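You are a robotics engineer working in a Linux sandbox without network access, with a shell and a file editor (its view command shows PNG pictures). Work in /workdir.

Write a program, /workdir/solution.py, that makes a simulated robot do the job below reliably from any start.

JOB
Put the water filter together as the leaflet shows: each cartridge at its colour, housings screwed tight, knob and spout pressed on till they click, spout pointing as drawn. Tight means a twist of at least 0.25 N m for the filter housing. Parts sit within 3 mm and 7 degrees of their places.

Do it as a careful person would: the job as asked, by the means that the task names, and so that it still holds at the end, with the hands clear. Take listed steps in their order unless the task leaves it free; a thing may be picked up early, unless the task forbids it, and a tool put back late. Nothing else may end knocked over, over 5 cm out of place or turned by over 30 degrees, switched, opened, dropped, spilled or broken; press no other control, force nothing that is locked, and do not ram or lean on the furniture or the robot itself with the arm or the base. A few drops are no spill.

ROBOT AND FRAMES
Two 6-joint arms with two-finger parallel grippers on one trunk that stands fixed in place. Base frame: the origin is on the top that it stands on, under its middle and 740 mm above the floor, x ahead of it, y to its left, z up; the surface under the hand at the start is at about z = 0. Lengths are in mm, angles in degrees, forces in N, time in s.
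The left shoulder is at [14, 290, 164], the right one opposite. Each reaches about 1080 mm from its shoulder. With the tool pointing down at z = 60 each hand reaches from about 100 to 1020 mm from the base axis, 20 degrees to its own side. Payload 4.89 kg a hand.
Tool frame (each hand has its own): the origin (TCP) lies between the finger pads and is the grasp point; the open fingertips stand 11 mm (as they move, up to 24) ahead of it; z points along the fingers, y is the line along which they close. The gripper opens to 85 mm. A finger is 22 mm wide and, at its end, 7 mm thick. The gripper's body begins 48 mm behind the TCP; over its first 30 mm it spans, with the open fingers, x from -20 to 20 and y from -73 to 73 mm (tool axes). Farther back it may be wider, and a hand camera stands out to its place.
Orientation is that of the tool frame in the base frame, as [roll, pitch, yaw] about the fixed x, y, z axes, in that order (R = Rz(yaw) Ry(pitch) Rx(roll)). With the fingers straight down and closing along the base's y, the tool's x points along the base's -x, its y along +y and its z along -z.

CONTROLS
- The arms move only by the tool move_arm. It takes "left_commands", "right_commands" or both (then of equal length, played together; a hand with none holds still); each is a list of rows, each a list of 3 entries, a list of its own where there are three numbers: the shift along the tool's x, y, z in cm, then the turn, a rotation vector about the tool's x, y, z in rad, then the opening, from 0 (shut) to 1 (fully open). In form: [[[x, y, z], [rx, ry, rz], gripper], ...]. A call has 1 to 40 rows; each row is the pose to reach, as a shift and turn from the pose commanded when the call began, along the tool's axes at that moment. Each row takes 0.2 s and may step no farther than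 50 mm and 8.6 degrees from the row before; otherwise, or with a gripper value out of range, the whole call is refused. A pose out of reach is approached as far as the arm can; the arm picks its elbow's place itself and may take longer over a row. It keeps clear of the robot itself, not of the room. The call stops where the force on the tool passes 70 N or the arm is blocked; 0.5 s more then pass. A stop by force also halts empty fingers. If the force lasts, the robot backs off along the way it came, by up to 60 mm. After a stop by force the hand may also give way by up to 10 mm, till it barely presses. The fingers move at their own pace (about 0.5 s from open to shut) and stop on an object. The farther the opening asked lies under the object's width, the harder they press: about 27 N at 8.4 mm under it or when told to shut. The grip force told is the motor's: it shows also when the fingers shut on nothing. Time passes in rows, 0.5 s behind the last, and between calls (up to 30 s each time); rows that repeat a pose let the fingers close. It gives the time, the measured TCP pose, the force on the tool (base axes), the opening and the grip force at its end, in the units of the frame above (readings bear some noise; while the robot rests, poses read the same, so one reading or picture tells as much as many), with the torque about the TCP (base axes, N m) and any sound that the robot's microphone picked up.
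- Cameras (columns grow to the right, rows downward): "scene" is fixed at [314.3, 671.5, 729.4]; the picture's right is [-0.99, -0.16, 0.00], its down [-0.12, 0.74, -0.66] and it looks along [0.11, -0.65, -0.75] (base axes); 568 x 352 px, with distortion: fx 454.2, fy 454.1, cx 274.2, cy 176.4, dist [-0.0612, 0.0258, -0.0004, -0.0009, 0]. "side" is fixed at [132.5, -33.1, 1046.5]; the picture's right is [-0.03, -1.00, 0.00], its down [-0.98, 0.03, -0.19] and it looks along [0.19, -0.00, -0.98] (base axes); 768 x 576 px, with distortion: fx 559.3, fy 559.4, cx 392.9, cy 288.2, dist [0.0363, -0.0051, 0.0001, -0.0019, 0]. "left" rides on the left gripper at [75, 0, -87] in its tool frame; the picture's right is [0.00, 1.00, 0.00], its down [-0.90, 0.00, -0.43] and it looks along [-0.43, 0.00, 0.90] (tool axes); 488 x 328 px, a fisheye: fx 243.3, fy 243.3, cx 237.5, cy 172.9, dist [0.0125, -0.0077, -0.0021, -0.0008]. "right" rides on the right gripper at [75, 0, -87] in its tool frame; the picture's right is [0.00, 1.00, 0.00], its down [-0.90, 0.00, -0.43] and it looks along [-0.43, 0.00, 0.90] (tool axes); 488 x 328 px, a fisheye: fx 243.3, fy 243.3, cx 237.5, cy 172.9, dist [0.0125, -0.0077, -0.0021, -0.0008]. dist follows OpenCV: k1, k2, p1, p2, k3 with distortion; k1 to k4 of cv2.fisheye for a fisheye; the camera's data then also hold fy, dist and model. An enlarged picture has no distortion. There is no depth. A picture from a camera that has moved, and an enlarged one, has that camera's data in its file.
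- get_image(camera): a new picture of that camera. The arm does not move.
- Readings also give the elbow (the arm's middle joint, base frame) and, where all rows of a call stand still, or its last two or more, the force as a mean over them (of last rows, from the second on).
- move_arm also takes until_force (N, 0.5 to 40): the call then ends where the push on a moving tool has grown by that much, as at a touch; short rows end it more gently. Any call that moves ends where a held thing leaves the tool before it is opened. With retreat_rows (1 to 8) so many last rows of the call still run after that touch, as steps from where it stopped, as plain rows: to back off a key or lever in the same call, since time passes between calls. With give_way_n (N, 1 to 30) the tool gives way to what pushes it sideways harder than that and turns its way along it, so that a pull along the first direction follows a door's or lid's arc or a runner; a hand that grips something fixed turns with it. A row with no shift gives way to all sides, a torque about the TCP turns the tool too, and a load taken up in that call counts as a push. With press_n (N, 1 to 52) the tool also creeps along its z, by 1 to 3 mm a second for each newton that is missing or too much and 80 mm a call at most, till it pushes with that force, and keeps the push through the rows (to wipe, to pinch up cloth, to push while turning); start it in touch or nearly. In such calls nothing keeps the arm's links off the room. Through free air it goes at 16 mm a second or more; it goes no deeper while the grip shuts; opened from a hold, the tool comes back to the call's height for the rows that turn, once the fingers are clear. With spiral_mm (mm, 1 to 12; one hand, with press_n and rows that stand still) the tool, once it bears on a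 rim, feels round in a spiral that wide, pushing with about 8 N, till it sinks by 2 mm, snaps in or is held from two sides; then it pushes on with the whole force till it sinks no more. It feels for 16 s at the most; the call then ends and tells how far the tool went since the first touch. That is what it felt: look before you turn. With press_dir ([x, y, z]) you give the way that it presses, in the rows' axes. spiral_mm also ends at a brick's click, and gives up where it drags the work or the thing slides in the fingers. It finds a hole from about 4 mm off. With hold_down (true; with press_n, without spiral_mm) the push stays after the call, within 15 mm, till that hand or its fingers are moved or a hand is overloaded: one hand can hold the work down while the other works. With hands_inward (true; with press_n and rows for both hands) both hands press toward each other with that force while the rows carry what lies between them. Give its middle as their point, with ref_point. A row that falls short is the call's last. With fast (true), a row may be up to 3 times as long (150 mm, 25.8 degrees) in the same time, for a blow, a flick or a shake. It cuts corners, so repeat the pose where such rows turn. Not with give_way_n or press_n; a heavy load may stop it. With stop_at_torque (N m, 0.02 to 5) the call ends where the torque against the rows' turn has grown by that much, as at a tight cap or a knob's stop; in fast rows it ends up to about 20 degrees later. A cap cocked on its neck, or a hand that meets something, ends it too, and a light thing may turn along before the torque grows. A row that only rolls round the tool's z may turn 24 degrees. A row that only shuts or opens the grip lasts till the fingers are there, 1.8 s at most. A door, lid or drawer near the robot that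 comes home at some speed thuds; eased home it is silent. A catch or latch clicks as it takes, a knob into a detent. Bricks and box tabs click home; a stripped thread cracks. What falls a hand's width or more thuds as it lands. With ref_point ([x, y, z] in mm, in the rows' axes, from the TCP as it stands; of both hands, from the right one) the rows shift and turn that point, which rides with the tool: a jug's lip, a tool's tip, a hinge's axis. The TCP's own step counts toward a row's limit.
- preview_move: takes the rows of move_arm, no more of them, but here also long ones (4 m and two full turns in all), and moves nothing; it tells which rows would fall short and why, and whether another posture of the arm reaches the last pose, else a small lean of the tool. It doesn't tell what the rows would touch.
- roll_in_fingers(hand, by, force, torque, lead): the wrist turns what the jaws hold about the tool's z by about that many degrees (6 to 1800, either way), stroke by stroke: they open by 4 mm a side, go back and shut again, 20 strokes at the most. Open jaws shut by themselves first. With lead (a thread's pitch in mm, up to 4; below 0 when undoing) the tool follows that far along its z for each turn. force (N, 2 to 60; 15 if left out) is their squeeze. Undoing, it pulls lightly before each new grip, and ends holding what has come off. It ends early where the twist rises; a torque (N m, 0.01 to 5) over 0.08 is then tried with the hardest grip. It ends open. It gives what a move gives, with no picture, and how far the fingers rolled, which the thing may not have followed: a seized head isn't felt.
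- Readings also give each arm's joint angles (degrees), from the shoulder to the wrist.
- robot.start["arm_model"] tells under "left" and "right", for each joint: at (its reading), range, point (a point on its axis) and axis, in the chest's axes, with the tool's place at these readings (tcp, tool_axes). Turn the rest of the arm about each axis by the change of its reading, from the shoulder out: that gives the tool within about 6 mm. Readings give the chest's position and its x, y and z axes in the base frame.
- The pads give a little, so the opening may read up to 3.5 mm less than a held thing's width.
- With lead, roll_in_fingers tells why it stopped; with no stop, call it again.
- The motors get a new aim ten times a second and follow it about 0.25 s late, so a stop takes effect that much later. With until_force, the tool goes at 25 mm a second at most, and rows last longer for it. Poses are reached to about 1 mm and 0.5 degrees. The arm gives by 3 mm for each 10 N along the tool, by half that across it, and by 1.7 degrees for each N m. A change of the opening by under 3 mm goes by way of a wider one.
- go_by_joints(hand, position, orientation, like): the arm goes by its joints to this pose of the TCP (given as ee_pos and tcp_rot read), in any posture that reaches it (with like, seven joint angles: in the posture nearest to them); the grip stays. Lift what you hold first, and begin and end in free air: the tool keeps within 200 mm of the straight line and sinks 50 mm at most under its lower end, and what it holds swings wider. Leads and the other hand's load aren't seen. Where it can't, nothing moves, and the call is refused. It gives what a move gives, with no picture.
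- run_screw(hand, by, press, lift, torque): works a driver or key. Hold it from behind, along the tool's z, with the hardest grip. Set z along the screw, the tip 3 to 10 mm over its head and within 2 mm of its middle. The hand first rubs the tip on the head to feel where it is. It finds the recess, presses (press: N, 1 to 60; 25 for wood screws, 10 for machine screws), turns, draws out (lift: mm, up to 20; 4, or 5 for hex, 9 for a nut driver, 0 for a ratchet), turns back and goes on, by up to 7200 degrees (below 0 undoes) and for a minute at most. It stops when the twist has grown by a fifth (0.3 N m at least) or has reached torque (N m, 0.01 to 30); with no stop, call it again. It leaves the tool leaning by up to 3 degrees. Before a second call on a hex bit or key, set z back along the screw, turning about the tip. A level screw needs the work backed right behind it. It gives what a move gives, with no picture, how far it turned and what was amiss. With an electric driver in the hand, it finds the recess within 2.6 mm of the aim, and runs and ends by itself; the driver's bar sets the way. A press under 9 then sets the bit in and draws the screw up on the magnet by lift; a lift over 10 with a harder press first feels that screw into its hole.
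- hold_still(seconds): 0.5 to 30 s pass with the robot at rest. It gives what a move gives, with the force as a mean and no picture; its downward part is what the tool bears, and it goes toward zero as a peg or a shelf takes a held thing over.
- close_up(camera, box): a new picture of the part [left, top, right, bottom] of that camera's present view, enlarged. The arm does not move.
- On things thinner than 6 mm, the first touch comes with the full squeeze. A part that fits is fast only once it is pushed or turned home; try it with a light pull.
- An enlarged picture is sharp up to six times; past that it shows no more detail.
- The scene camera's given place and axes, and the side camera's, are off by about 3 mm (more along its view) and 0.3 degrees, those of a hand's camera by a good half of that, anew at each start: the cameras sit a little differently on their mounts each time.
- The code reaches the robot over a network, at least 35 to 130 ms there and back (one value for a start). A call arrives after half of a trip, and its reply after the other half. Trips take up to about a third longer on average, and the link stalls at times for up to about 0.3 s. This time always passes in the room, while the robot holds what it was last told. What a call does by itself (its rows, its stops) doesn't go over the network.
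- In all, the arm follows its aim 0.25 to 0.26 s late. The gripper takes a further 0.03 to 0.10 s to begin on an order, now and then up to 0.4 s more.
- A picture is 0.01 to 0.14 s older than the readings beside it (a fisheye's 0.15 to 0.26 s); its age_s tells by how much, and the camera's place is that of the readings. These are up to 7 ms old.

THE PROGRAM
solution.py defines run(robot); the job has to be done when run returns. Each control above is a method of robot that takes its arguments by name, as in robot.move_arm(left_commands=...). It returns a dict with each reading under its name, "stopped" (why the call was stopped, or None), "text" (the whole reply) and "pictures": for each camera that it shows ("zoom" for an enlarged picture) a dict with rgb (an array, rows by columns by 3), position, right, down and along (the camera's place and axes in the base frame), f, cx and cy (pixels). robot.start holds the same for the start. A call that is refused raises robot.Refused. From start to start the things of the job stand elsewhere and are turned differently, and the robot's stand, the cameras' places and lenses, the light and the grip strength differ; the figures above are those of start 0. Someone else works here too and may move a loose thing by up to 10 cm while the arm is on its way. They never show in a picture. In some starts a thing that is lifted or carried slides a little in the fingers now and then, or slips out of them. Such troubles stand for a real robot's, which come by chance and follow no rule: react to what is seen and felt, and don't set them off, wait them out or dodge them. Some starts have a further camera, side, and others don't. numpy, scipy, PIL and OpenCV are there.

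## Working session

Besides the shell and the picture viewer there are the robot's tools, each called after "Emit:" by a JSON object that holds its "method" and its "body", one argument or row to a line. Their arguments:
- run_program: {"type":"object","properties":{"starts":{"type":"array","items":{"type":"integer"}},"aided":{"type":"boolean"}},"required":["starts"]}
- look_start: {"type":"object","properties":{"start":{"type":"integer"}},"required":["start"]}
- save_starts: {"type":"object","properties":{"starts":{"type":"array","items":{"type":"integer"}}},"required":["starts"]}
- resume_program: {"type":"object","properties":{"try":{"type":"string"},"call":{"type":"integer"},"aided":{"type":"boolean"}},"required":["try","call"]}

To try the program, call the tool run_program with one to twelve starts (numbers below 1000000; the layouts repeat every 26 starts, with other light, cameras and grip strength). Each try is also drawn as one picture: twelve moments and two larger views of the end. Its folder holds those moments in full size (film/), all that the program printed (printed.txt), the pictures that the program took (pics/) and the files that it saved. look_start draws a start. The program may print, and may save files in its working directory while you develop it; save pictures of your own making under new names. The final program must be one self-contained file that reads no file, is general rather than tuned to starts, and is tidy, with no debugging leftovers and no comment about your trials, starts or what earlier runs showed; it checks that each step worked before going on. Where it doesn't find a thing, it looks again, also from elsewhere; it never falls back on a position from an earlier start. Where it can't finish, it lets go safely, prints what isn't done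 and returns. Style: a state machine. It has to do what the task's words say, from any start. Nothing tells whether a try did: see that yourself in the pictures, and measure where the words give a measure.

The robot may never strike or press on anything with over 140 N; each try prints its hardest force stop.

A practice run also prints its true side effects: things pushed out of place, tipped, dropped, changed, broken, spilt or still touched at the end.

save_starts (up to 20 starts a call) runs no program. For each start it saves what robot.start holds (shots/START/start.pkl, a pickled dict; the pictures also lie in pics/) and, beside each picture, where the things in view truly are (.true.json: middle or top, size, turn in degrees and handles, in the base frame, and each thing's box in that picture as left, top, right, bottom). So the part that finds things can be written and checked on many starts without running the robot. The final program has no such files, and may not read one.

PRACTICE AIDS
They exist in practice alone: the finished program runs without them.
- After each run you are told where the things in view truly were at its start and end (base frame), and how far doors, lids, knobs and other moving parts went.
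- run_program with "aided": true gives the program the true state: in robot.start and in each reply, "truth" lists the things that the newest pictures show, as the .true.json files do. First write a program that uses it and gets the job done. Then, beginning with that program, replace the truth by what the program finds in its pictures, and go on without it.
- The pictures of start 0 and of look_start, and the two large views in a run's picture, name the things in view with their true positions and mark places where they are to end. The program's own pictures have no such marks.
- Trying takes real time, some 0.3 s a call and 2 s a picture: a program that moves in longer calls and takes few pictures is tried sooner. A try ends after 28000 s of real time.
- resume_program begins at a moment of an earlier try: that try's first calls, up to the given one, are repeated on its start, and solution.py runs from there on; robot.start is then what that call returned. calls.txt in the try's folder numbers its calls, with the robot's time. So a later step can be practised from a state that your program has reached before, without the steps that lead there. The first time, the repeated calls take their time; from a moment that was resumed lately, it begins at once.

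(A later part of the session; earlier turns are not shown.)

```bash
cd /workdir; ls; wc -l src/*; ls runs | tail -30; cat dev/build.sh
```

```text
__pycache__
dev
pics
runs
shots
solution.py
src
start0
   179 src/a_head.py
   133 src/b_kin.py
   155 src/c_parts.py
   495 src/d_vision.py
   205 src/e_scene.py
   270 src/f_arm.py
   194 src/g_plan.py
   530 src/h_job.py
  2161 total
028_start70
028_start73
028_start76
028_start77
028_start78
028_start79
029_start13
029_start15
029_start19
029_start20
029_start24
029_start41
029_start53
029_start58
029_start73
029_start76
029_start79
029_start9
030_start80
030_start81
030_start82
030_start83
030_start84
030_start85
030_start86
030_start87
030_start88
030_start89
030_start90
030_start91
#!/bin/bash
# usage: dev/build.sh [extra files]
cd /workdir; cat src/*.py "$@" > solution.py; python3 -m py_compile solution.py && wc -l solution.py
python3 /workdir/dev/names.py
```

```bash
cd /workdir; cat src/a_head.py src/c_parts.py
```

```text
"""Assemble the water filter: seals, cartridges, housings, knob and spout, in the leaflet's order.

Everything is located with the hand cameras, by fitting the outlines of the known parts to the
pictures. A small planner chooses the arm and the grasp, and a state machine takes one part at a
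time from finding it to checking its seat. Lengths are in mm, angles in degrees.
"""
import re
from contextlib import suppress
from dataclasses import dataclass
from enum import Enum, auto
from functools import cached_property
from itertools import islice, permutations, product, takewhile

import cv2
import numpy as np
from scipy.ndimage import gaussian_filter1d
from scipy.spatial.transform import Rotation

# ---------------------------------------------------------------------------------------------
# Geometry
# ---------------------------------------------------------------------------------------------

X, Y, UP = np.eye(3)
TOOL_DOWN = np.diag([-1.0, 1.0, -1.0])


def vec(*values):
    return np.array(values, float)


def norm(v):
    return np.sqrt(np.einsum("...i,...i", v, v))


def unit(v):
    return v / np.maximum(norm(v), 1e-9)[..., None]


def turn(axis, degrees):
    return Rotation.from_rotvec(np.radians(degrees) * axis).as_matrix()


def turn_vector(matrix):
    return Rotation.from_matrix(matrix).as_rotvec()


def turn_angle(matrix):
    return np.degrees(norm(turn_vector(matrix)))


def turn_onto(a, b):
    """The smallest rotation that takes direction a to direction b."""
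    axis = np.cross(a, b)
    angle = np.degrees(np.arctan2(norm(axis), a @ b))
    return turn(unit(axis) if norm(axis) > 1e-9 else X, angle)


def heading(v):
    return np.degrees(np.arctan2(v[1], v[0]))


def circle(radius, z, count=48):
    a = np.linspace(0, 2 * np.pi, count, endpoint=False)
    return np.stack([radius * np.cos(a), radius * np.sin(a), np.full(count, z)], axis=1)


def corners(xs, ys, zs):
    return np.array(list(product(xs, ys, zs)), float)


class Pose:
    """A frame: its origin p and its axes, the columns of R."""

    def __init__(self, p=(0, 0, 0), R=np.eye(3)):
        self.p, self.R = np.array(p, float), R

    def __matmul__(self, other):
        return Pose(self(other.p), self.R @ other.R)

    def __call__(self, points):
        return np.asarray(points) @ self.R.T + self.p

    def inverse(self):
        return Pose(-self.R.T @ self.p, self.R.T)

    def shifted(self, shift):
        return Pose(self.p + shift, self.R)

    def raised(self, height):
        return self.shifted(height * UP)

    @property
    def axis(self):
        return self.R[:, 2]

    @property
    def tilt(self):
        return np.degrees(np.arccos(np.clip(self.R[2, 2], -1, 1)))


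def between(a, b, share):
    return Pose(a.p + share * (b.p - a.p), a.R @ Rotation.from_rotvec(share * turn_vector(a.R.T @ b.R)).as_matrix())


def is_close(a, b):
    return norm(a.p - b.p) < 15 and turn_angle(a.R.T @ b.R) < 10


def nudge(values):
    """The pose for a shift and a rotation vector in degrees."""
    return Pose(values[:3], Rotation.from_rotvec(np.radians(values[3:])).as_matrix())


def upright(point, yaw=0):
    return Pose(point, turn(UP, yaw))


def tool_pose(point, yaw, lean=0):
    """The tool pointing down, leaning about its closing line and then turned about the vertical."""
    return Pose(point, turn(UP, yaw) @ turn(Y, -lean) @ TOOL_DOWN)


class Solid:
    """A box (three half sizes) or a cylinder (radius and half length) about a pose.

    Its hull, the points that make up its outline, may be given where it has rounded edges.
    """

    def __init__(self, pose, half, colour=None, hull=None):
        self.pose, self.half, self.colour = pose, vec(*half), colour
        if hull is None and len(half) == 2:
            hull = np.r_[circle(half[0], -half[1]), circle(half[0], half[1])]
        self.hull = pose(corners(*np.outer(half, (-1, 1))) if hull is None else hull)

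    def distance(self, points):
        d = np.abs(self.pose.inverse()(points))
        if len(self.half) == 2:
            d = np.stack([np.hypot(d[..., 0], d[..., 1]), d[..., 2]], axis=-1)
        d = d - self.half
        return norm(np.maximum(d, 0)) + np.minimum(d.max(axis=-1), 0)

    def hides(self, eye, points, margin):
        """Which points lie behind the solid, grown by a margin, as seen from the eye."""
        local, half = self.pose.inverse(), self.half + margin
        start = local(eye)
        way = local(points) - start + 1e-9
        flat = slice(0, 3) if len(half) == 3 else slice(-1, None)
        ends = np.stack([(sign * half[flat] - start[flat]) / way[:, flat] for sign in (-1, 1)])
        enter, leave = ends.min(axis=0).max(axis=1), ends.max(axis=0).min(axis=1)
        if len(half) == 2:
            square = (way[:, :2] ** 2).sum(axis=1)
            nearest = -(way[:, :2] @ start[:2]) / square
            inside = nearest ** 2 - (start[:2] @ start[:2] - half[0] ** 2) / square
            chord = np.sign(inside) * np.sqrt(np.abs(inside))
            enter, leave = np.maximum(enter, nearest - chord), np.minimum(leave, nearest + chord)
        return (enter < leave) & (leave > 0) & (enter < 1)


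def rod(a, b, radius, colour=None):
    a, b = vec(*a), vec(*b)
    return Solid(Pose((a + b) / 2, turn_onto(UP, unit(b - a))), (radius, norm(b - a) / 2), colour)


def post(bottom, top, radius, colour=None, at=(0, 0), taper=(0, 0)):
    """An upright cylinder, whose top tapers over a height and by a width."""
    half = (top - bottom) / 2
    hull = np.r_[circle(radius, -half), circle(radius, half - taper[0]), circle(radius - taper[1], half)]
    return Solid(Pose((*at, bottom + half)), (radius, half), colour, hull)


def slab(length, width, height, colour=None, rounding=0):
    """A box on the table, with rounded edges."""
    half = vec(length, width, height) / 2
    ball = np.concatenate([circle(np.cos(a), np.sin(a), 16) for a in np.radians(np.arange(-75, 76, 15))])
    hull = np.sign(ball + 1e-6) * (half - rounding) + rounding * ball
    hull = np.r_[hull, np.sign(ball - 1e-6) * (half - rounding) + rounding * ball]
    return Solid(Pose((0, 0, half[2])), half, colour, hull)


# ---------------------------------------------------------------------------------------------
# The things on the table. Each has its origin in the middle of its foot, with z up.
# ---------------------------------------------------------------------------------------------

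@dataclass(eq=False)
class Kind:
    name: str
    solids: list
    hole: Solid = None  # through which the table shows
    width: float = 0    # between the pads
    pinch: tuple = ()   # the point at which it is held
    depth: float = 0    # how far the fingertips reach past that point
    seat: float = 0     # height of its foot when it is home
    entry: float = 0    # height of the rim that its foot has to pass on the way there
    push: float = 0     # the force that takes it there, in N
    tilts: tuple = (0, 90)  # at which it can rest by itself
    leans: tuple = ()       # at which it may rest against something

    @property
    def colour(self):
        return self.solids[0].colour

    @property
    def least_score(self):
        """How well a part has to match a picture; thin ones stand out less."""
        return 0.15 if self.colour == "red" else 0.33

    @property
    def mark(self):
        """Its biggest coloured piece, by which it is searched for."""
        return max((solid for solid in self.solids if solid.colour), key=lambda solid: solid.half[0] * solid.half.prod())

    @cached_property
    def box(self):
        points = np.concatenate([solid.hull for solid in self.solids])
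        return Solid(Pose((points.min(axis=0) + points.max(axis=0)) / 2), np.ptp(points, axis=0) / 2)

    @cached_property
    def height(self):
        return self.box.hull[:, 2].max()

    @property
    def reversal(self):
        """The turn that swaps its ends."""
        return Pose(self.height * UP, turn(X, 180))

    def resting(self, axes):
        """Its pose on the table with these axes, and with its middle over the origin."""
        return Pose((*(-self.height / 2 * axes[:2, 2]), -(self.skin @ axes[2]).min()), axes)

    @cached_property
    def spine(self):
        """Points along the axes of its chrome pieces, with the directions and the radii there."""
        rows = [(*solid.pose(z * UP), *solid.pose.axis, solid.half[0])
                for solid in self.solids if solid.colour == "chrome"
                for z in np.linspace(-1, 1, 2 * round(solid.half[1] * solid.half[0] ** 0.5 / 6.5) + 1)[1::2] * solid.half[1]]
        return np.hsplit(np.array(rows), (3, 6))

    @cached_property
    def skin(self):
        """Points on the surface and along the axes of a thing made of cylinders."""
        return np.concatenate([solid.pose(np.r_[circle(solid.half[0], z, 8 if solid.half[0] > 7 else 0), [z * UP]])
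                               for solid in self.solids
                               for z in np.linspace(-solid.half[1], solid.half[1], 2 + int(solid.half[1] / 12))])


def gooseneck():
    bend = np.radians(np.linspace(0, 180, 9))
    line = [(0, 0, 60)] + [(30.3 * (1 - np.cos(a)), 0, 126 + 30.3 * np.sin(a)) for a in bend] + [(60.6, 0, 109)]
    return [rod(a, b, 4.7, "chrome") for a, b in zip(line, line[1:])]


# On the base, x runs from the inlet to the tap and y to the rear.
NECKS = [(-120, 0), (-35, 0), (50, 0)]
STEM, SOCKET = (138, -28), (138, 24)
LABELS = [Solid(Pose((x, -52, 16.5)), (35, 0.5, 8.5)) for x, _ in NECKS]
BASE = Kind("base", [slab(339.5, 105, 31.5, "white", 6), *LABELS,
                     *(post(31, 47, 23, at=neck) for neck in NECKS),
                     *(post(47, 63, 6.4, "grey", neck, taper=(3.5, 2)) for neck in NECKS),
                     post(35, 47.5, 4.4, "yellow", STEM, taper=(1.5, 1.5)), post(31, 35, 11.5, at=STEM),
                     post(31, 59, 11.5, at=SOCKET), rod((-140, 52, 16), (-140, 69, 16), 7)])
LEAFLET = Kind("leaflet", [Solid(Pose((0, 0, 0), turn(X, 59)) @ Pose((0, 157, -75)), (211, 157, 75))])
BOARD = Kind("seal board", [slab(230, 70, 12, "brown"), slab(220, 36, 18)])
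HOLDER = Kind("spout holder", [slab(80, 80, 12, "brown"), post(12, 46, 15, "brown")])
SPOUT_IN_HOLDER = 20

# The arms keep out of where the cameras have not searched: at first the whole rear of the table,
# then all that lies far to the sides of the base or behind its leaflet.
UNSEEN = Kind("rear of the table", [Solid(Pose((600, 0, 0)), (300, 800, 275))])
SURROUNDINGS = Kind("surroundings", [Solid(Pose((-850, 200, 0)), (300, 330, 140)),
                                     Solid(Pose((850, 200, 0)), (300, 330, 140)),
                                     Solid(Pose((0, 655, 0)), (1200, 300, 1200))])

SEAL = Kind("seal", [post(0.6, 4.8, 27.7, "red", taper=(2, 2))], hole=post(1.9, 2.1, 23.5),
            width=56, pinch=(0, 0, 3), depth=6.5, seat=31.5, entry=47, push=3, tilts=(0,), leans=(10, 20))
CARTRIDGES = [Kind(f"{colour} cartridge", [post(0, 90, 17.55, colour, taper=(0.7, 1))],
                   width=36, pinch=(0, 0, 74), depth=14, seat=47, entry=63, push=6, leans=(15, 30, 55, 70, 80))
              for colour in ("yellow", "black", "green")]
HOUSING = Kind("housing", [post(0, 12, 28, "blue"), post(12, 89, 25), post(89, 117, 27.2, "blue", taper=(7.5, 4.4))],
               hole=post(11.9, 12.1, 24), width=55, pinch=(0, 0, 102), depth=15, seat=34.6, entry=47, push=8,
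               tilts=(0, 90, 180), leans=(15, 30, 65, 78, 102, 115, 150))
KNOB = Kind("knob", [post(0, 24, 12.65, "black", taper=(4.8, 2.7))],
            width=26, pinch=(0, 0, 15), depth=9, seat=35, entry=48, push=15)
SPOUT = Kind("spout", [post(27, 54, 10.4, "chrome"),
                       Solid(Pose((0, 0, 13.5)), (5.6, 13.5), "chrome",
                             np.r_[circle(4.1, -13.5), circle(5.6, -11.5), circle(5.6, 13.5)]),
                       Solid(Pose((0, 0, 57)), (5, 3), "crease", np.r_[circle(10.4, -3), circle(5, 3)]), *gooseneck()],
             width=10, pinch=(3, 0, 128), depth=24, seat=33, entry=59, push=15, tilts=(90,))
ANY_SPOUT = Kind("spout that points any way", [post(0, 162, 11), post(105, 162, 66)])
SPOUT_SUPPORT, FALLEN_SUPPORT = 0.39, 0.48      # a poorer fit is a mistake
TUBE_PINCHES, TUBE_DEPTH = [(0, 0, 80), (0, 0, 100), (0, 0, 66)], 6     # for a spout that has fallen


@dataclass(eq=False)
class Thing:
    kind: Kind
    pose: Pose
    is_doubtful: bool = False   # it may have fallen, and has not had a close look since
    close_looks: tuple = ()     # the enlarged pictures that showed how it rests

    @property
    def middle(self):
        return self.pose(self.kind.height / 2 * UP)

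    @property
    def skin(self):
        return self.pose(self.kind.skin)

    @property
    def is_lying(self):
        return 45 < self.pose.tilt <= 135

    @property
    def is_standing(self):
        return self.pose.tilt <= 45

    @property
    def reversed_pose(self):
        """Its pose if its ends were the other way round."""
        return self.pose @ self.kind.reversal

    def distance(self, points):
        """How far points are from the thing; for those that are far off, how far at least."""
        local = self.pose.inverse()(points)
        distances = self.kind.box.distance(local)
        near = distances < 110
        if near.any():
            distances[near] = np.min([solid.distance(local[near]) for solid in self.kind.solids], axis=0)
        return distances

    def hides(self, eye, points, margin):
        local = self.pose.inverse()
        return np.any([solid.hides(local(eye), local(points), margin) for solid in self.kind.solids], axis=0)
```

```bash
cd /workdir; cat src/h_job.py | sed -n 1,290p
```

```text
# ---------------------------------------------------------------------------------------------
# The job
# ---------------------------------------------------------------------------------------------

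# From where the table is searched: which hand, its place, its yaw and its lean.
OUTLOOKS = [(0, (385, 240, 430), 0, -15), (1, (385, -140, 430), 0, -15),
            (0, (250, 150, 400), 0, -20), (1, (270, -200, 400), 0, -20),
            (0, (430, 260, 350), 0, 0), (1, (430, -160, 350), 0, 0),
            (0, (350, 80, 400), -90, -10), (1, (350, -20, 400), 90, -10)]
# From where a camera's mount is measured, over the base; the last place faces the labels.
MOUNT_VIEWS = [((-40, 0, 175), 0), ((40, 0, 175), 180), ((0, -100, 190), 90)]
MOUNT_ZOOM = [158, 40, 318, 200]
PITCH, TIGHT = 3, 0.4
MOST_SETBACKS = 12


class State(Enum):
    SURVEY = auto()
    CALIBRATE = auto()
    CHOOSE = auto()
    TRACE = auto()
    INSPECT = auto()
    SHOVE = auto()
    AIM = auto()
    GRASP = auto()
    CARRY = auto()
    SET_DOWN = auto()
    ALIGN = auto()
    INSERT = auto()
    PROBE = auto()
    SCREW = auto()
    CLICK = auto()
    RELEASE = auto()
    CHECK = auto()
    RECOVER = auto()
    FINISH = auto()
    END = auto()


@dataclass(eq=False)
class Step:
    kind: Kind
    spot: tuple
    setbacks: int = 0
    first_sound: int = 0        # the sounds from this one on belong to the step
    is_tight: bool = False


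class Job:
    """The state machine. Each state is a method that returns the next state or raises a Setback."""

    def __init__(self, robot):
        self.rig = Rig(robot)
        self.scene = self.rig.scene
        self.steps = self.leaflet_steps(CARTRIDGES)
        self.arm, self.grip = self.rig.arms[0], None
        self.tried = []     # tool poses of looks, shoves and failed grasps, which had better not be repeated

    @staticmethod
    def leaflet_steps(cartridges):
        return ([Step(SEAL, neck) for neck in NECKS] + [Step(*pair) for pair in zip(cartridges, NECKS)]
                + [Step(HOUSING, neck) for neck in NECKS] + [Step(KNOB, STEM), Step(SPOUT, SOCKET)])

    def run(self):
        state = State.SURVEY
        while state is not State.END:
            try:
                state = getattr(self, state.name.lower())()
            except (Setback, self.rig.robot.Refused) as trouble:
                print(f"{state.name.lower()}: {trouble}")
                if state is State.FINISH:
                    break
                self.step.setbacks += 1
                state = State.RECOVER
            if state is not State.END and self.steps and self.step.setbacks > MOST_SETBACKS:
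                state = State.FINISH
        for step in self.steps:
            print(f"Not done: the {step.kind.name} at {step.spot} on the base.")
        if not self.steps:
            print("The water filter is assembled.")

    @property
    def step(self):
        return self.steps[0]

    @property
    def seat(self):
        return self.scene.base.pose @ Pose((*self.step.spot, self.step.kind.seat))

    @property
    def foot(self):
        """The height of the held part's foot."""
        return self.arm.held[0].pose.p[2]

    @property
    def passing_height(self):
        """At which the part's foot is safely above all that stands on its seat."""
        return 16 + max(solid.hull[:, 2].max() for solid in self.scene.base.kind.solids
                        if norm(solid.pose.p[:2] - self.step.spot) < 5)

    @property
    def has_clicked(self):
        sounds = self.rig.sounds[self.step.first_sound:]
        return bool(sounds) and sounds[-1] != "pop"

    @property
    def holds_tube(self):
        """Whether a fallen spout is in the hand. It is only stood in its socket, and then taken anew from above."""
        return self.step.kind is SPOUT and self.grip.part.is_lying

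    @property
    def table_goal(self):
        """How the held part is put out of the hand when it can't go to its seat."""
        return Goal.ON_SIDE if self.step.kind is SPOUT or self.grip.goal is Goal.ON_SIDE else Goal.UPRIGHT

    def over_seat(self, height):
        """The tool pose that has the held part upright over its seat, with its foot at this height."""
        held = self.arm.held[0].pose
        axes = self.seat.R if self.step.kind is SPOUT and not self.holds_tube else turn_onto(held.axis, UP) @ held.R
        return Pose((*self.seat.p[:2], height), axes) @ self.arm.load.pose.inverse()

    def points_aside(self, part):
        return part.kind is SPOUT and abs(heading(self.seat.R.T @ part.pose.R[:, 0])) > 5.5

    def is_on_seat(self, part):
        return part.kind is self.step.kind and norm((part.pose.p - self.seat.p)[:2]) < 4 and part.pose.tilt < 7

    def is_home(self, part):
        is_fast = {HOUSING: self.step.is_tight, KNOB: self.has_clicked, SPOUT: self.has_clicked}.get(part.kind, True)
        is_down = part.pose.p[2] < self.seat.p[2] + 4.5
        return self.is_on_seat(part) and is_down and is_fast and not self.points_aside(part)

    def find_on_seat(self, views):
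        """Whether the pictures show the step's part on its seat, at any height; if so, the scene learns of it."""
        kind = self.step.kind
        self.scene.loose = [part for part in self.scene.loose if not self.is_on_seat(part)]
        guesses = [self.seat.raised(rise) for rise in np.arange(0, kind.entry - kind.seat + 3, 4)]
        if kind is SPOUT:
            best = fit_standing_spout(views[-1], [guess.p for guess in guesses], self.scene.things)
        else:
            best = max((best_fit([view], kind, guesses, (1, 1, 2, 1, 1, 0), 4, self.scene.things) for view in views),
                       key=lambda found: found.evidence)
        part = Thing(kind, best.pose)
        if best.support < (SPOUT_SUPPORT if kind is SPOUT else 0.25) or not self.is_on_seat(part):
            return False
        self.scene.loose.append(part)
        return True

    def find_in_holder(self, arm, view):
        """Whether the spout shows in its holder; if so, the scene learns which way it points."""
        scene = self.scene
        if not scene.holder:
            return False
        around = scene.spout_foot + np.r_[circle(66, 135), [25 * UP]]
        if view.shows(view.project(around)).mean() < 0.9:
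            return False
        others = [thing for thing in scene.things if thing.kind is not SPOUT]
        found = fit_standing_spout(arm.zoom(view, around), [scene.spout_foot], others)
        if found.support > SPOUT_SUPPORT:
            scene.forget(SPOUT)
            scene.loose.append(Thing(SPOUT, found.pose))
        return found.support > SPOUT_SUPPORT

    def look_at(self, part, faces, angle=0, nearest=170):
        """A picture that shows one of these faces of a part; None if no camera gets there."""
        for self.arm, tool in islice(outlooks(self.rig, part, faces, angle, nearest, self.tried), 12):
            self.arm.other.park()
            self.arm.opening = FULL_GAP
            if self.arm.travel(tool):
                self.tried.append(tool)
                return self.arm.look()
        return None

    def let_go(self):
        arm = self.arm
        arm.relax()
        arm.load = None
        arm.set_fingers(self.step.kind.width + FINGER_PLAY)
        arm.withdraw(backward=self.holds_tube)

    # -- the states --

    def survey(self):
        """Look over the table, from more and more places, until all that is needed has been seen."""
        scene, views = self.scene, []
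        is_sought = not self.arm.load and self.step.kind is not SPOUT
        needed = [step.kind for step in self.steps[not is_sought:] if step.kind is not SPOUT]
        knows_spout = self.step.kind is SPOUT   # in its own step, it is traced from close by
        for index, (hand, point, yaw, lean) in enumerate(OUTLOOKS):
            arm = self.rig.arms[hand]
            arm.other.park()
            if arm.load or not arm.travel(tool_pose(point, yaw, lean)):
                continue
            views.append(arm.look())
            if index == 0 or not scene.find_base(views, tolerance=9 * arm.is_calibrated):
                continue
            scene.find_leaflet(views)
            scene.find_supports(views)
            scene.follow(views)
            if arm.is_calibrated and is_sought:
                self.find_on_seat(views)
            knows_spout = knows_spout or self.find_in_holder(arm, views[-1])
            if scene.complete(views, needed) and scene.leaflet and knows_spout:
                break
        if not scene.leaflet:
            raise Setback("the base and its leaflet are not to be seen")
        if scene.holder and not knows_spout and not scene.parts(SPOUT):
            scene.unsure = [Thing(ANY_SPOUT, Pose(scene.spout_foot))]
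        if not all(arm.is_calibrated for arm in self.rig.arms):
            return State.CALIBRATE
        return State.CARRY if self.arm.load else State.CHOOSE

    def calibrate(self):
        """Measure how each camera sits on its hand, with the base as the gauge, and read the labels."""
        scene = self.scene
        for arm in sorted(self.rig.arms, key=Arm.is_parked):
            if arm.is_calibrated:
                continue
            arm.other.park()
            views = []
            for point, yaw in MOUNT_VIEWS:
                tool = scene.base.pose @ tool_pose(point, yaw)
                if any(arm.travel(tool.raised(height)) for height in (0, 50)):
                    views += [arm.look(MOUNT_ZOOM), arm.look()]
            if len(views) < 4:
                raise Setback(f"the {arm.side} camera gets no good view of the base")
            scene.find_base(views[-1:])
            found = fit(views, scene.base, (3, 3, 0, 0, 0, 1), 8, scene.loose, mount_spread=(2, 2, 2, 0.2, 0.2, 0.2))
            if found.support < 0.45:
                raise Setback(f"the {arm.side} camera's pictures of the base don't agree")
            scene.base.pose, arm.is_calibrated = found.pose, True
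            arm.mount = views[-1].mount = arm.mount @ found.mount_error
            self.steps = self.leaflet_steps(scene.read_labels(views[-1]))
            scene.follow(views[-1:])
        return State.CHOOSE

    def choose(self):
        """Pick a part for the step, an arm and a grasp, and go to above it."""
        kind = self.step.kind
        parts = self.scene.parts(kind)
        if kind is SPOUT and all(part.is_doubtful and part.is_standing for part in parts):
            return State.TRACE
        seated = [part for part in parts if self.is_on_seat(part)]
        if seated and self.is_home(seated[0]):
            self.scene.mount(seated[0], self.steps.pop(0).spot)
            if self.steps:
                self.step.first_sound = len(self.rig.sounds)
            return State.CHOOSE if self.steps else State.FINISH
        if not parts:
            self.scene.mirages.clear()
            self.scene.upset = True
            raise Setback(f"no {kind.name} is to be seen")
        if not seated and any(part.is_doubtful for part in parts):
            return State.INSPECT
        if kind is SPOUT:
            self.scene.unsure = []
        standing = [part for part in parts if part.is_standing]
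        for group in [seated] if seated else [[part] for part in parts if part not in standing] + [standing]:
            for goal, lean in tactics(group[0])[:1 if seated else None] if group else ():
                for self.grip in grasps(self.rig, group, lean, goal, self.seat, self.tried):
                    self.arm = self.grip.arm
                    self.arm.other.park()
                    self.arm.opening = min(kind.width + FINGER_PLAY, FULL_GAP)
                    if self.arm.travel(self.grip.tool.raised(HOVER), then=[self.grip.tool]):
                        return State.AIM
        if seated:
            raise Setback(f"no hand can reach the {kind.name}")
        return State.SHOVE

    def trace(self):
        """Look for the spout from close by: in its socket, in its holder, and lying around them."""
        scene, best = self.scene, (SPOUT_SUPPORT, None)
        stands = [self.seat.p, scene.spout_foot] if scene.holder else [self.seat.p]
        scene.forget(SPOUT)
        scene.unsure = [Thing(ANY_SPOUT, Pose(foot)) for foot in stands]
        for count, place in enumerate([*stands, *(np.mean(stands, axis=0) + circle(200, 0, 6))], start=1):
            view = self.look_at(None, [Pose((*place[:2], 70), TOOL_DOWN)], 15, nearest=290)
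            if not view:
                continue
            if count == 1:
                scene.find_base([view])
                if self.find_on_seat([self.arm.zoom(view, self.seat.p + np.r_[circle(66, 140), [25 * UP]])]):
                    return State.CHOOSE
            if count == 2 and self.find_in_holder(self.arm, view):
                return State.CHOOSE
            zoom = self.arm.zoom(view, place * (1, 1, 0) + circle(230, 0))
            found = fit_fallen_spout([zoom], place, 170, scene.things)
            part = Thing(SPOUT, found.pose, is_doubtful=True)
            best = max(best, (found.support - scene.distrust(part), part), key=lambda item: item[0])
            if best[0] > FALLEN_SUPPORT + 0.07:
```

```bash
cd /workdir; cat src/h_job.py | sed -n 290,540p
```

```text
            if best[0] > FALLEN_SUPPORT + 0.07:
                break
        if not best[1]:
            raise Setback("no spout is to be seen")
        scene.loose.append(best[1])
        return State.CHOOSE

    def inspect(self):
        """Look at a part that may have fallen: how it rests, and which of its ends has the hole."""
        scene, kind = self.scene, self.step.kind
        part = next(part for part in scene.parts(kind) if part.is_doubtful)
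        part.is_doubtful = False
        top, around = [Pose(part.middle, TOOL_DOWN)], np.r_[part.middle + circle(kind.height / 2 + 30, 0), part.skin]
        zooms = []
        for angle in (45, 0):
            view = self.look_at(part, top, angle)
            if view:
                zooms.append(self.arm.zoom(view, around))
        if kind is SPOUT and not view:
            scene.dismiss(part)
            raise Setback("no camera gets a close look at what seems to be the spout")
        if view and not scene.identify(part, view, zooms):
            raise Setback(f"the {kind.name} is not where it seemed to be")
        if kind is KNOB or kind in CARTRIDGES:
            if part.is_lying:
                view = self.look_at(part, [part.pose, part.reversed_pose])
            if view:
                part.pose = min(part.pose, part.reversed_pose, key=lambda end: norm(end.p - view.pose.p))
                zoom = self.arm.zoom(view, part.pose(circle(kind.width / 2, 0)))
                end = fit([zoom], part, (2, 2, 0, 0, 0, 0), 4, scene.others(part)).pose
                part.pose = part.pose if has_hole(zoom, end, kind.width / 2) else part.reversed_pose
        return State.CHOOSE

    def shove(self):
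        """Push a part that no grasp reaches away from what hems it in."""
        kind = self.step.kind
        for part in self.scene.parts(kind):
            part.is_doubtful = self.scene.upset = True
            fresh = (shove for shove in shoves(self.rig, part) if not any(is_close(shove[1], p) for p in self.tried))
            for self.arm, start, end in islice(fresh, 10 * (not part.is_standing)):
                self.arm.other.park()
                self.arm.opening = 0
                if self.arm.travel(start.raised(HOVER), then=[start, end, end.raised(HOVER)]):
                    self.tried.append(start)
                    self.scene.loose.remove(part)
                    if not self.arm.feel_to(start, speed=25, force=4):
                        self.arm.feel_to(end, speed=20, force=4)
                    self.arm.glide(self.arm.aim.raised(HOVER), speed=40)
                    self.step.setbacks += 0.5
                    return State.SURVEY
        raise Setback(f"no hand can reach the {kind.name}")

    def aim(self):
        """Look at the part from close by, and find its place exactly."""
        scene, part, expected = self.scene, self.grip.part, self.grip.tool
        view = self.arm.look()
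        if part.kind is SEAL:
            scene.board = scene.find_stand([view], BOARD, scene.board) or scene.board
        if part.kind is SPOUT:
            scene.holder = scene.find_stand([view], HOLDER, scene.holder) or scene.holder
        else:
            scene.follow([view])
        if is_close(self.grip.tool, expected) and not part.is_doubtful:
            if view.shows(view.project(part.middle)) and not scene.measure(part, view, self.arm.closer(view, part)):
                raise Setback(f"the {part.kind.name} is not where it was seen")
            tool = self.grip.tool
            is_free = effort(self.arm, tool, part.kind.width, part, slack=2) < np.inf
            if is_close(tool, expected) and is_free and not self.arm.refusal([tool]):
                return State.GRASP
        self.step.setbacks += 0.25
        return State.CHOOSE

    def grasp(self):
        arm, part, tool = self.arm, self.grip.part, self.grip.tool
        arm.glide(tool.raised(HOVER * 0.8), speed=80)
        if arm.feel_to(tool, speed=25, force=4):
            if norm(arm.pose.p - tool.p) > 4:
                raise Setback(f"the fingers met something on their way to the {part.kind.name}")
            arm.glide(arm.aim.raised(2))
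        arm.set_fingers(part.kind.width - SQUEEZE)
        self.scene.loose.remove(part)
        if abs(arm.gap - part.kind.width) > 4:
            self.scene.upset = True
            raise Setback(f"the fingers did not close on the {part.kind.name}")
        held = arm.pose.inverse() @ part.pose
        arm.load = Thing(part.kind, held.shifted(-held(self.grip.hold.p)[1] * Y))
        if self.is_on_seat(part) and self.foot < part.kind.entry and part.kind in (HOUSING, KNOB, SPOUT):
            if not self.points_aside(part):
                return State.SCREW if part.kind is HOUSING else State.CLICK
            if arm.feel_to(arm.aim.raised(15), speed=5, force=25):
                raise Setback("the spout points aside and does not come off again")
        arm.glide(arm.aim.raised(HOVER * 0.8), speed=60)
        return State.CARRY

    def carry(self):
        arm, part, goal, hold = self.arm, self.grip.part, self.grip.goal, self.arm.load.pose.inverse()
        arm.other.park()
        poses = [pose for _, pose in placings(arm, part, hold, goal, self.seat, slack=3)[:8]]
        if goal is not Goal.SEAT and effort(arm, part.pose @ hold, part.kind.width, slack=3) < np.inf:
            poses.append(part.pose)
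        for pose in poses:
            tool, rise = pose @ hold, self.passing_height - pose.p[2] if goal is Goal.SEAT else HOVER
            if arm.travel(tool.raised(rise), then=[tool, tool @ BACK_OFF if self.holds_tube else tool.raised(HOVER)]):
                return State.ALIGN if goal is Goal.SEAT else State.SET_DOWN
        raise Setback(f"there is no way to take the {self.step.kind.name} along")

    def set_down(self):
        """Lower the part onto what is under it, and leave it there."""
        arm = self.arm
        arm.feel_to(arm.aim.raised(-arm.held[0].skin[:, 2].min() - 10), speed=12, force=3)
        self.scene.loose.append(Thing(arm.load.kind, arm.held[0].pose, is_doubtful=True))
        self.scene.upset = True
        self.step.setbacks += 0.5
        self.let_go()
        return State.CHOOSE

    def align(self):
        """See the held part and the base in one picture, and bring the part over its seat."""
        arm = self.arm
        for _ in range(4):
            view = arm.look()
            if not arm.find_load(view):
                raise Setback(f"the {self.step.kind.name} is not to be made out in the fingers")
            if not self.holds_tube and not self.scene.find_base([view], arm.held):
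                raise Setback("the base is not where it was")
            goal = self.over_seat(self.passing_height)
            off = norm((goal.p - arm.pose.p)[:2]) + turn_angle(goal.R.T @ arm.pose.R)
            if off > 25:
                self.step.setbacks += 0.25
                return State.CARRY
            if off < 3:
                break
            arm.glide(goal, speed=60)
        return State.INSERT

    def insert(self):
        arm, kind = self.arm, self.step.kind
        arm.glide(self.over_seat(self.passing_height - 6), speed=60)
        if kind is HOUSING and arm.feel_to(self.over_seat(kind.entry + 10), speed=25, force=3):
            raise Setback("the housing does not pass over the cartridge")
        if kind is SEAL:
            arm.feel_to(self.over_seat(kind.entry + 6), speed=25, force=3)
        if not arm.feel_to(self.over_seat(kind.seat - 6), speed=10, force=3):
            raise Setback(f"the {kind.name} meets nothing where its seat should be")
        if self.holds_tube:
            return State.PROBE
        if kind is SEAL and hand_bottom(arm.pose, arm.gap) < kind.seat + 2:
            return State.RELEASE    # the fingertips are down, and it drops the rest of the way
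        if self.foot > kind.entry - (1.3 if kind is HOUSING else 6):
            arm.press(max(kind.push, 8), spiral_mm=4)
        if kind is HOUSING:
            is_coaxial = arm.load.pose.tilt > 178.5 and norm(arm.load.pose(kind.pinch)[:2]) < 1.5
            return State.SCREW if is_coaxial else State.RELEASE
        if self.foot > kind.entry - 6:
            raise Setback(f"the {kind.name} does not find its seat")
        return State.CLICK if kind in (KNOB, SPOUT) else State.RELEASE

    def probe(self):
        """Feel for the socket touch by touch: held by its tube, the spout would swing if it were rubbed on the rim."""
        arm, touches, rim = self.arm, [], SPOUT.entry
        for _ in range(25):
            touches.append(arm.held[0].pose.p - self.seat.p * (1, 1, 0))
            rim = max(rim, self.foot)
            if self.foot < rim - 11:
                return State.SET_DOWN
            aside = likeliest_hole(np.array(touches))
            arm.glide(arm.pose.raised(rim + 4 - self.foot), speed=30)
            arm.glide(self.over_seat(rim + 4).shifted(aside), speed=30, rest=1)
            arm.feel_to(self.over_seat(SPOUT.seat - 6).shifted(aside), speed=10, force=3)
        raise Setback("the spout does not find its socket")

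    def screw(self):
        arm = self.arm
        arm.press(HOUSING.push)
        arm.relax()
        arm.load = None
        for _ in range(3):
            reply = self.rig.call("roll_in_fingers", hand=arm.side, by=1500, force=20, torque=TIGHT, lead=PITCH)
            if reply["stopped"]:
                break
        arm.opening = arm.gap
        arm.track()
        self.step.is_tight = "torque asked for" in reply["text"]
        return State.RELEASE

    def click(self):
        """Press the knob or the spout home."""
        for share in (1, 1.3):
            if not self.has_clicked:
                self.arm.press(share * self.step.kind.push)
        return State.RELEASE

    def release(self):
        self.let_go()
        return State.CHECK

    def check(self):
        view = self.arm.look()
        if not self.scene.find_base([view], [Thing(self.step.kind, self.seat)]):
            raise Setback("the base is not where it was")
        if not self.find_on_seat([self.arm.closer(view, Thing(self.step.kind, self.seat))]):
            self.scene.upset = True
            raise Setback(f"the {self.step.kind.name} is not to be seen on its seat")
        if not self.is_home(self.scene.loose[-1]):
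            self.step.setbacks += 1
        return State.CHOOSE

    def recover(self):
        """Draw the hand clear, with its load if it still has it, and look afresh."""
        arm = self.arm
        if not arm.load and arm.opening < self.step.kind.width + 5:
            arm.set_fingers(self.step.kind.width + FINGER_PLAY)
        if arm.pose.p[2] < 260:
            arm.withdraw()
        if self.grip:
            self.tried.append(self.grip.tool)
            self.grip.setbacks += 1
        for part in self.scene.parts(SPOUT) if self.step.kind is SPOUT else ():
            part.is_doubtful = True
        if not arm.load or self.grip.setbacks % 3 == 2:
            return State.SURVEY
        if self.grip.setbacks % 3 == 0 and self.grip.goal is Goal.SEAT:
            self.grip.goal = self.table_goal
        return State.CARRY

    def finish(self):
        """Put down what is still held, and take the hands clear."""
        arm = self.arm
        if arm.load:
            self.grip.goal = self.table_goal
            with suppress(Setback):
                self.carry()
        if arm.load:
            self.set_down()
        arm.park()
        arm.other.park()
        return State.END


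def run(robot):
    Job(robot).run()
```

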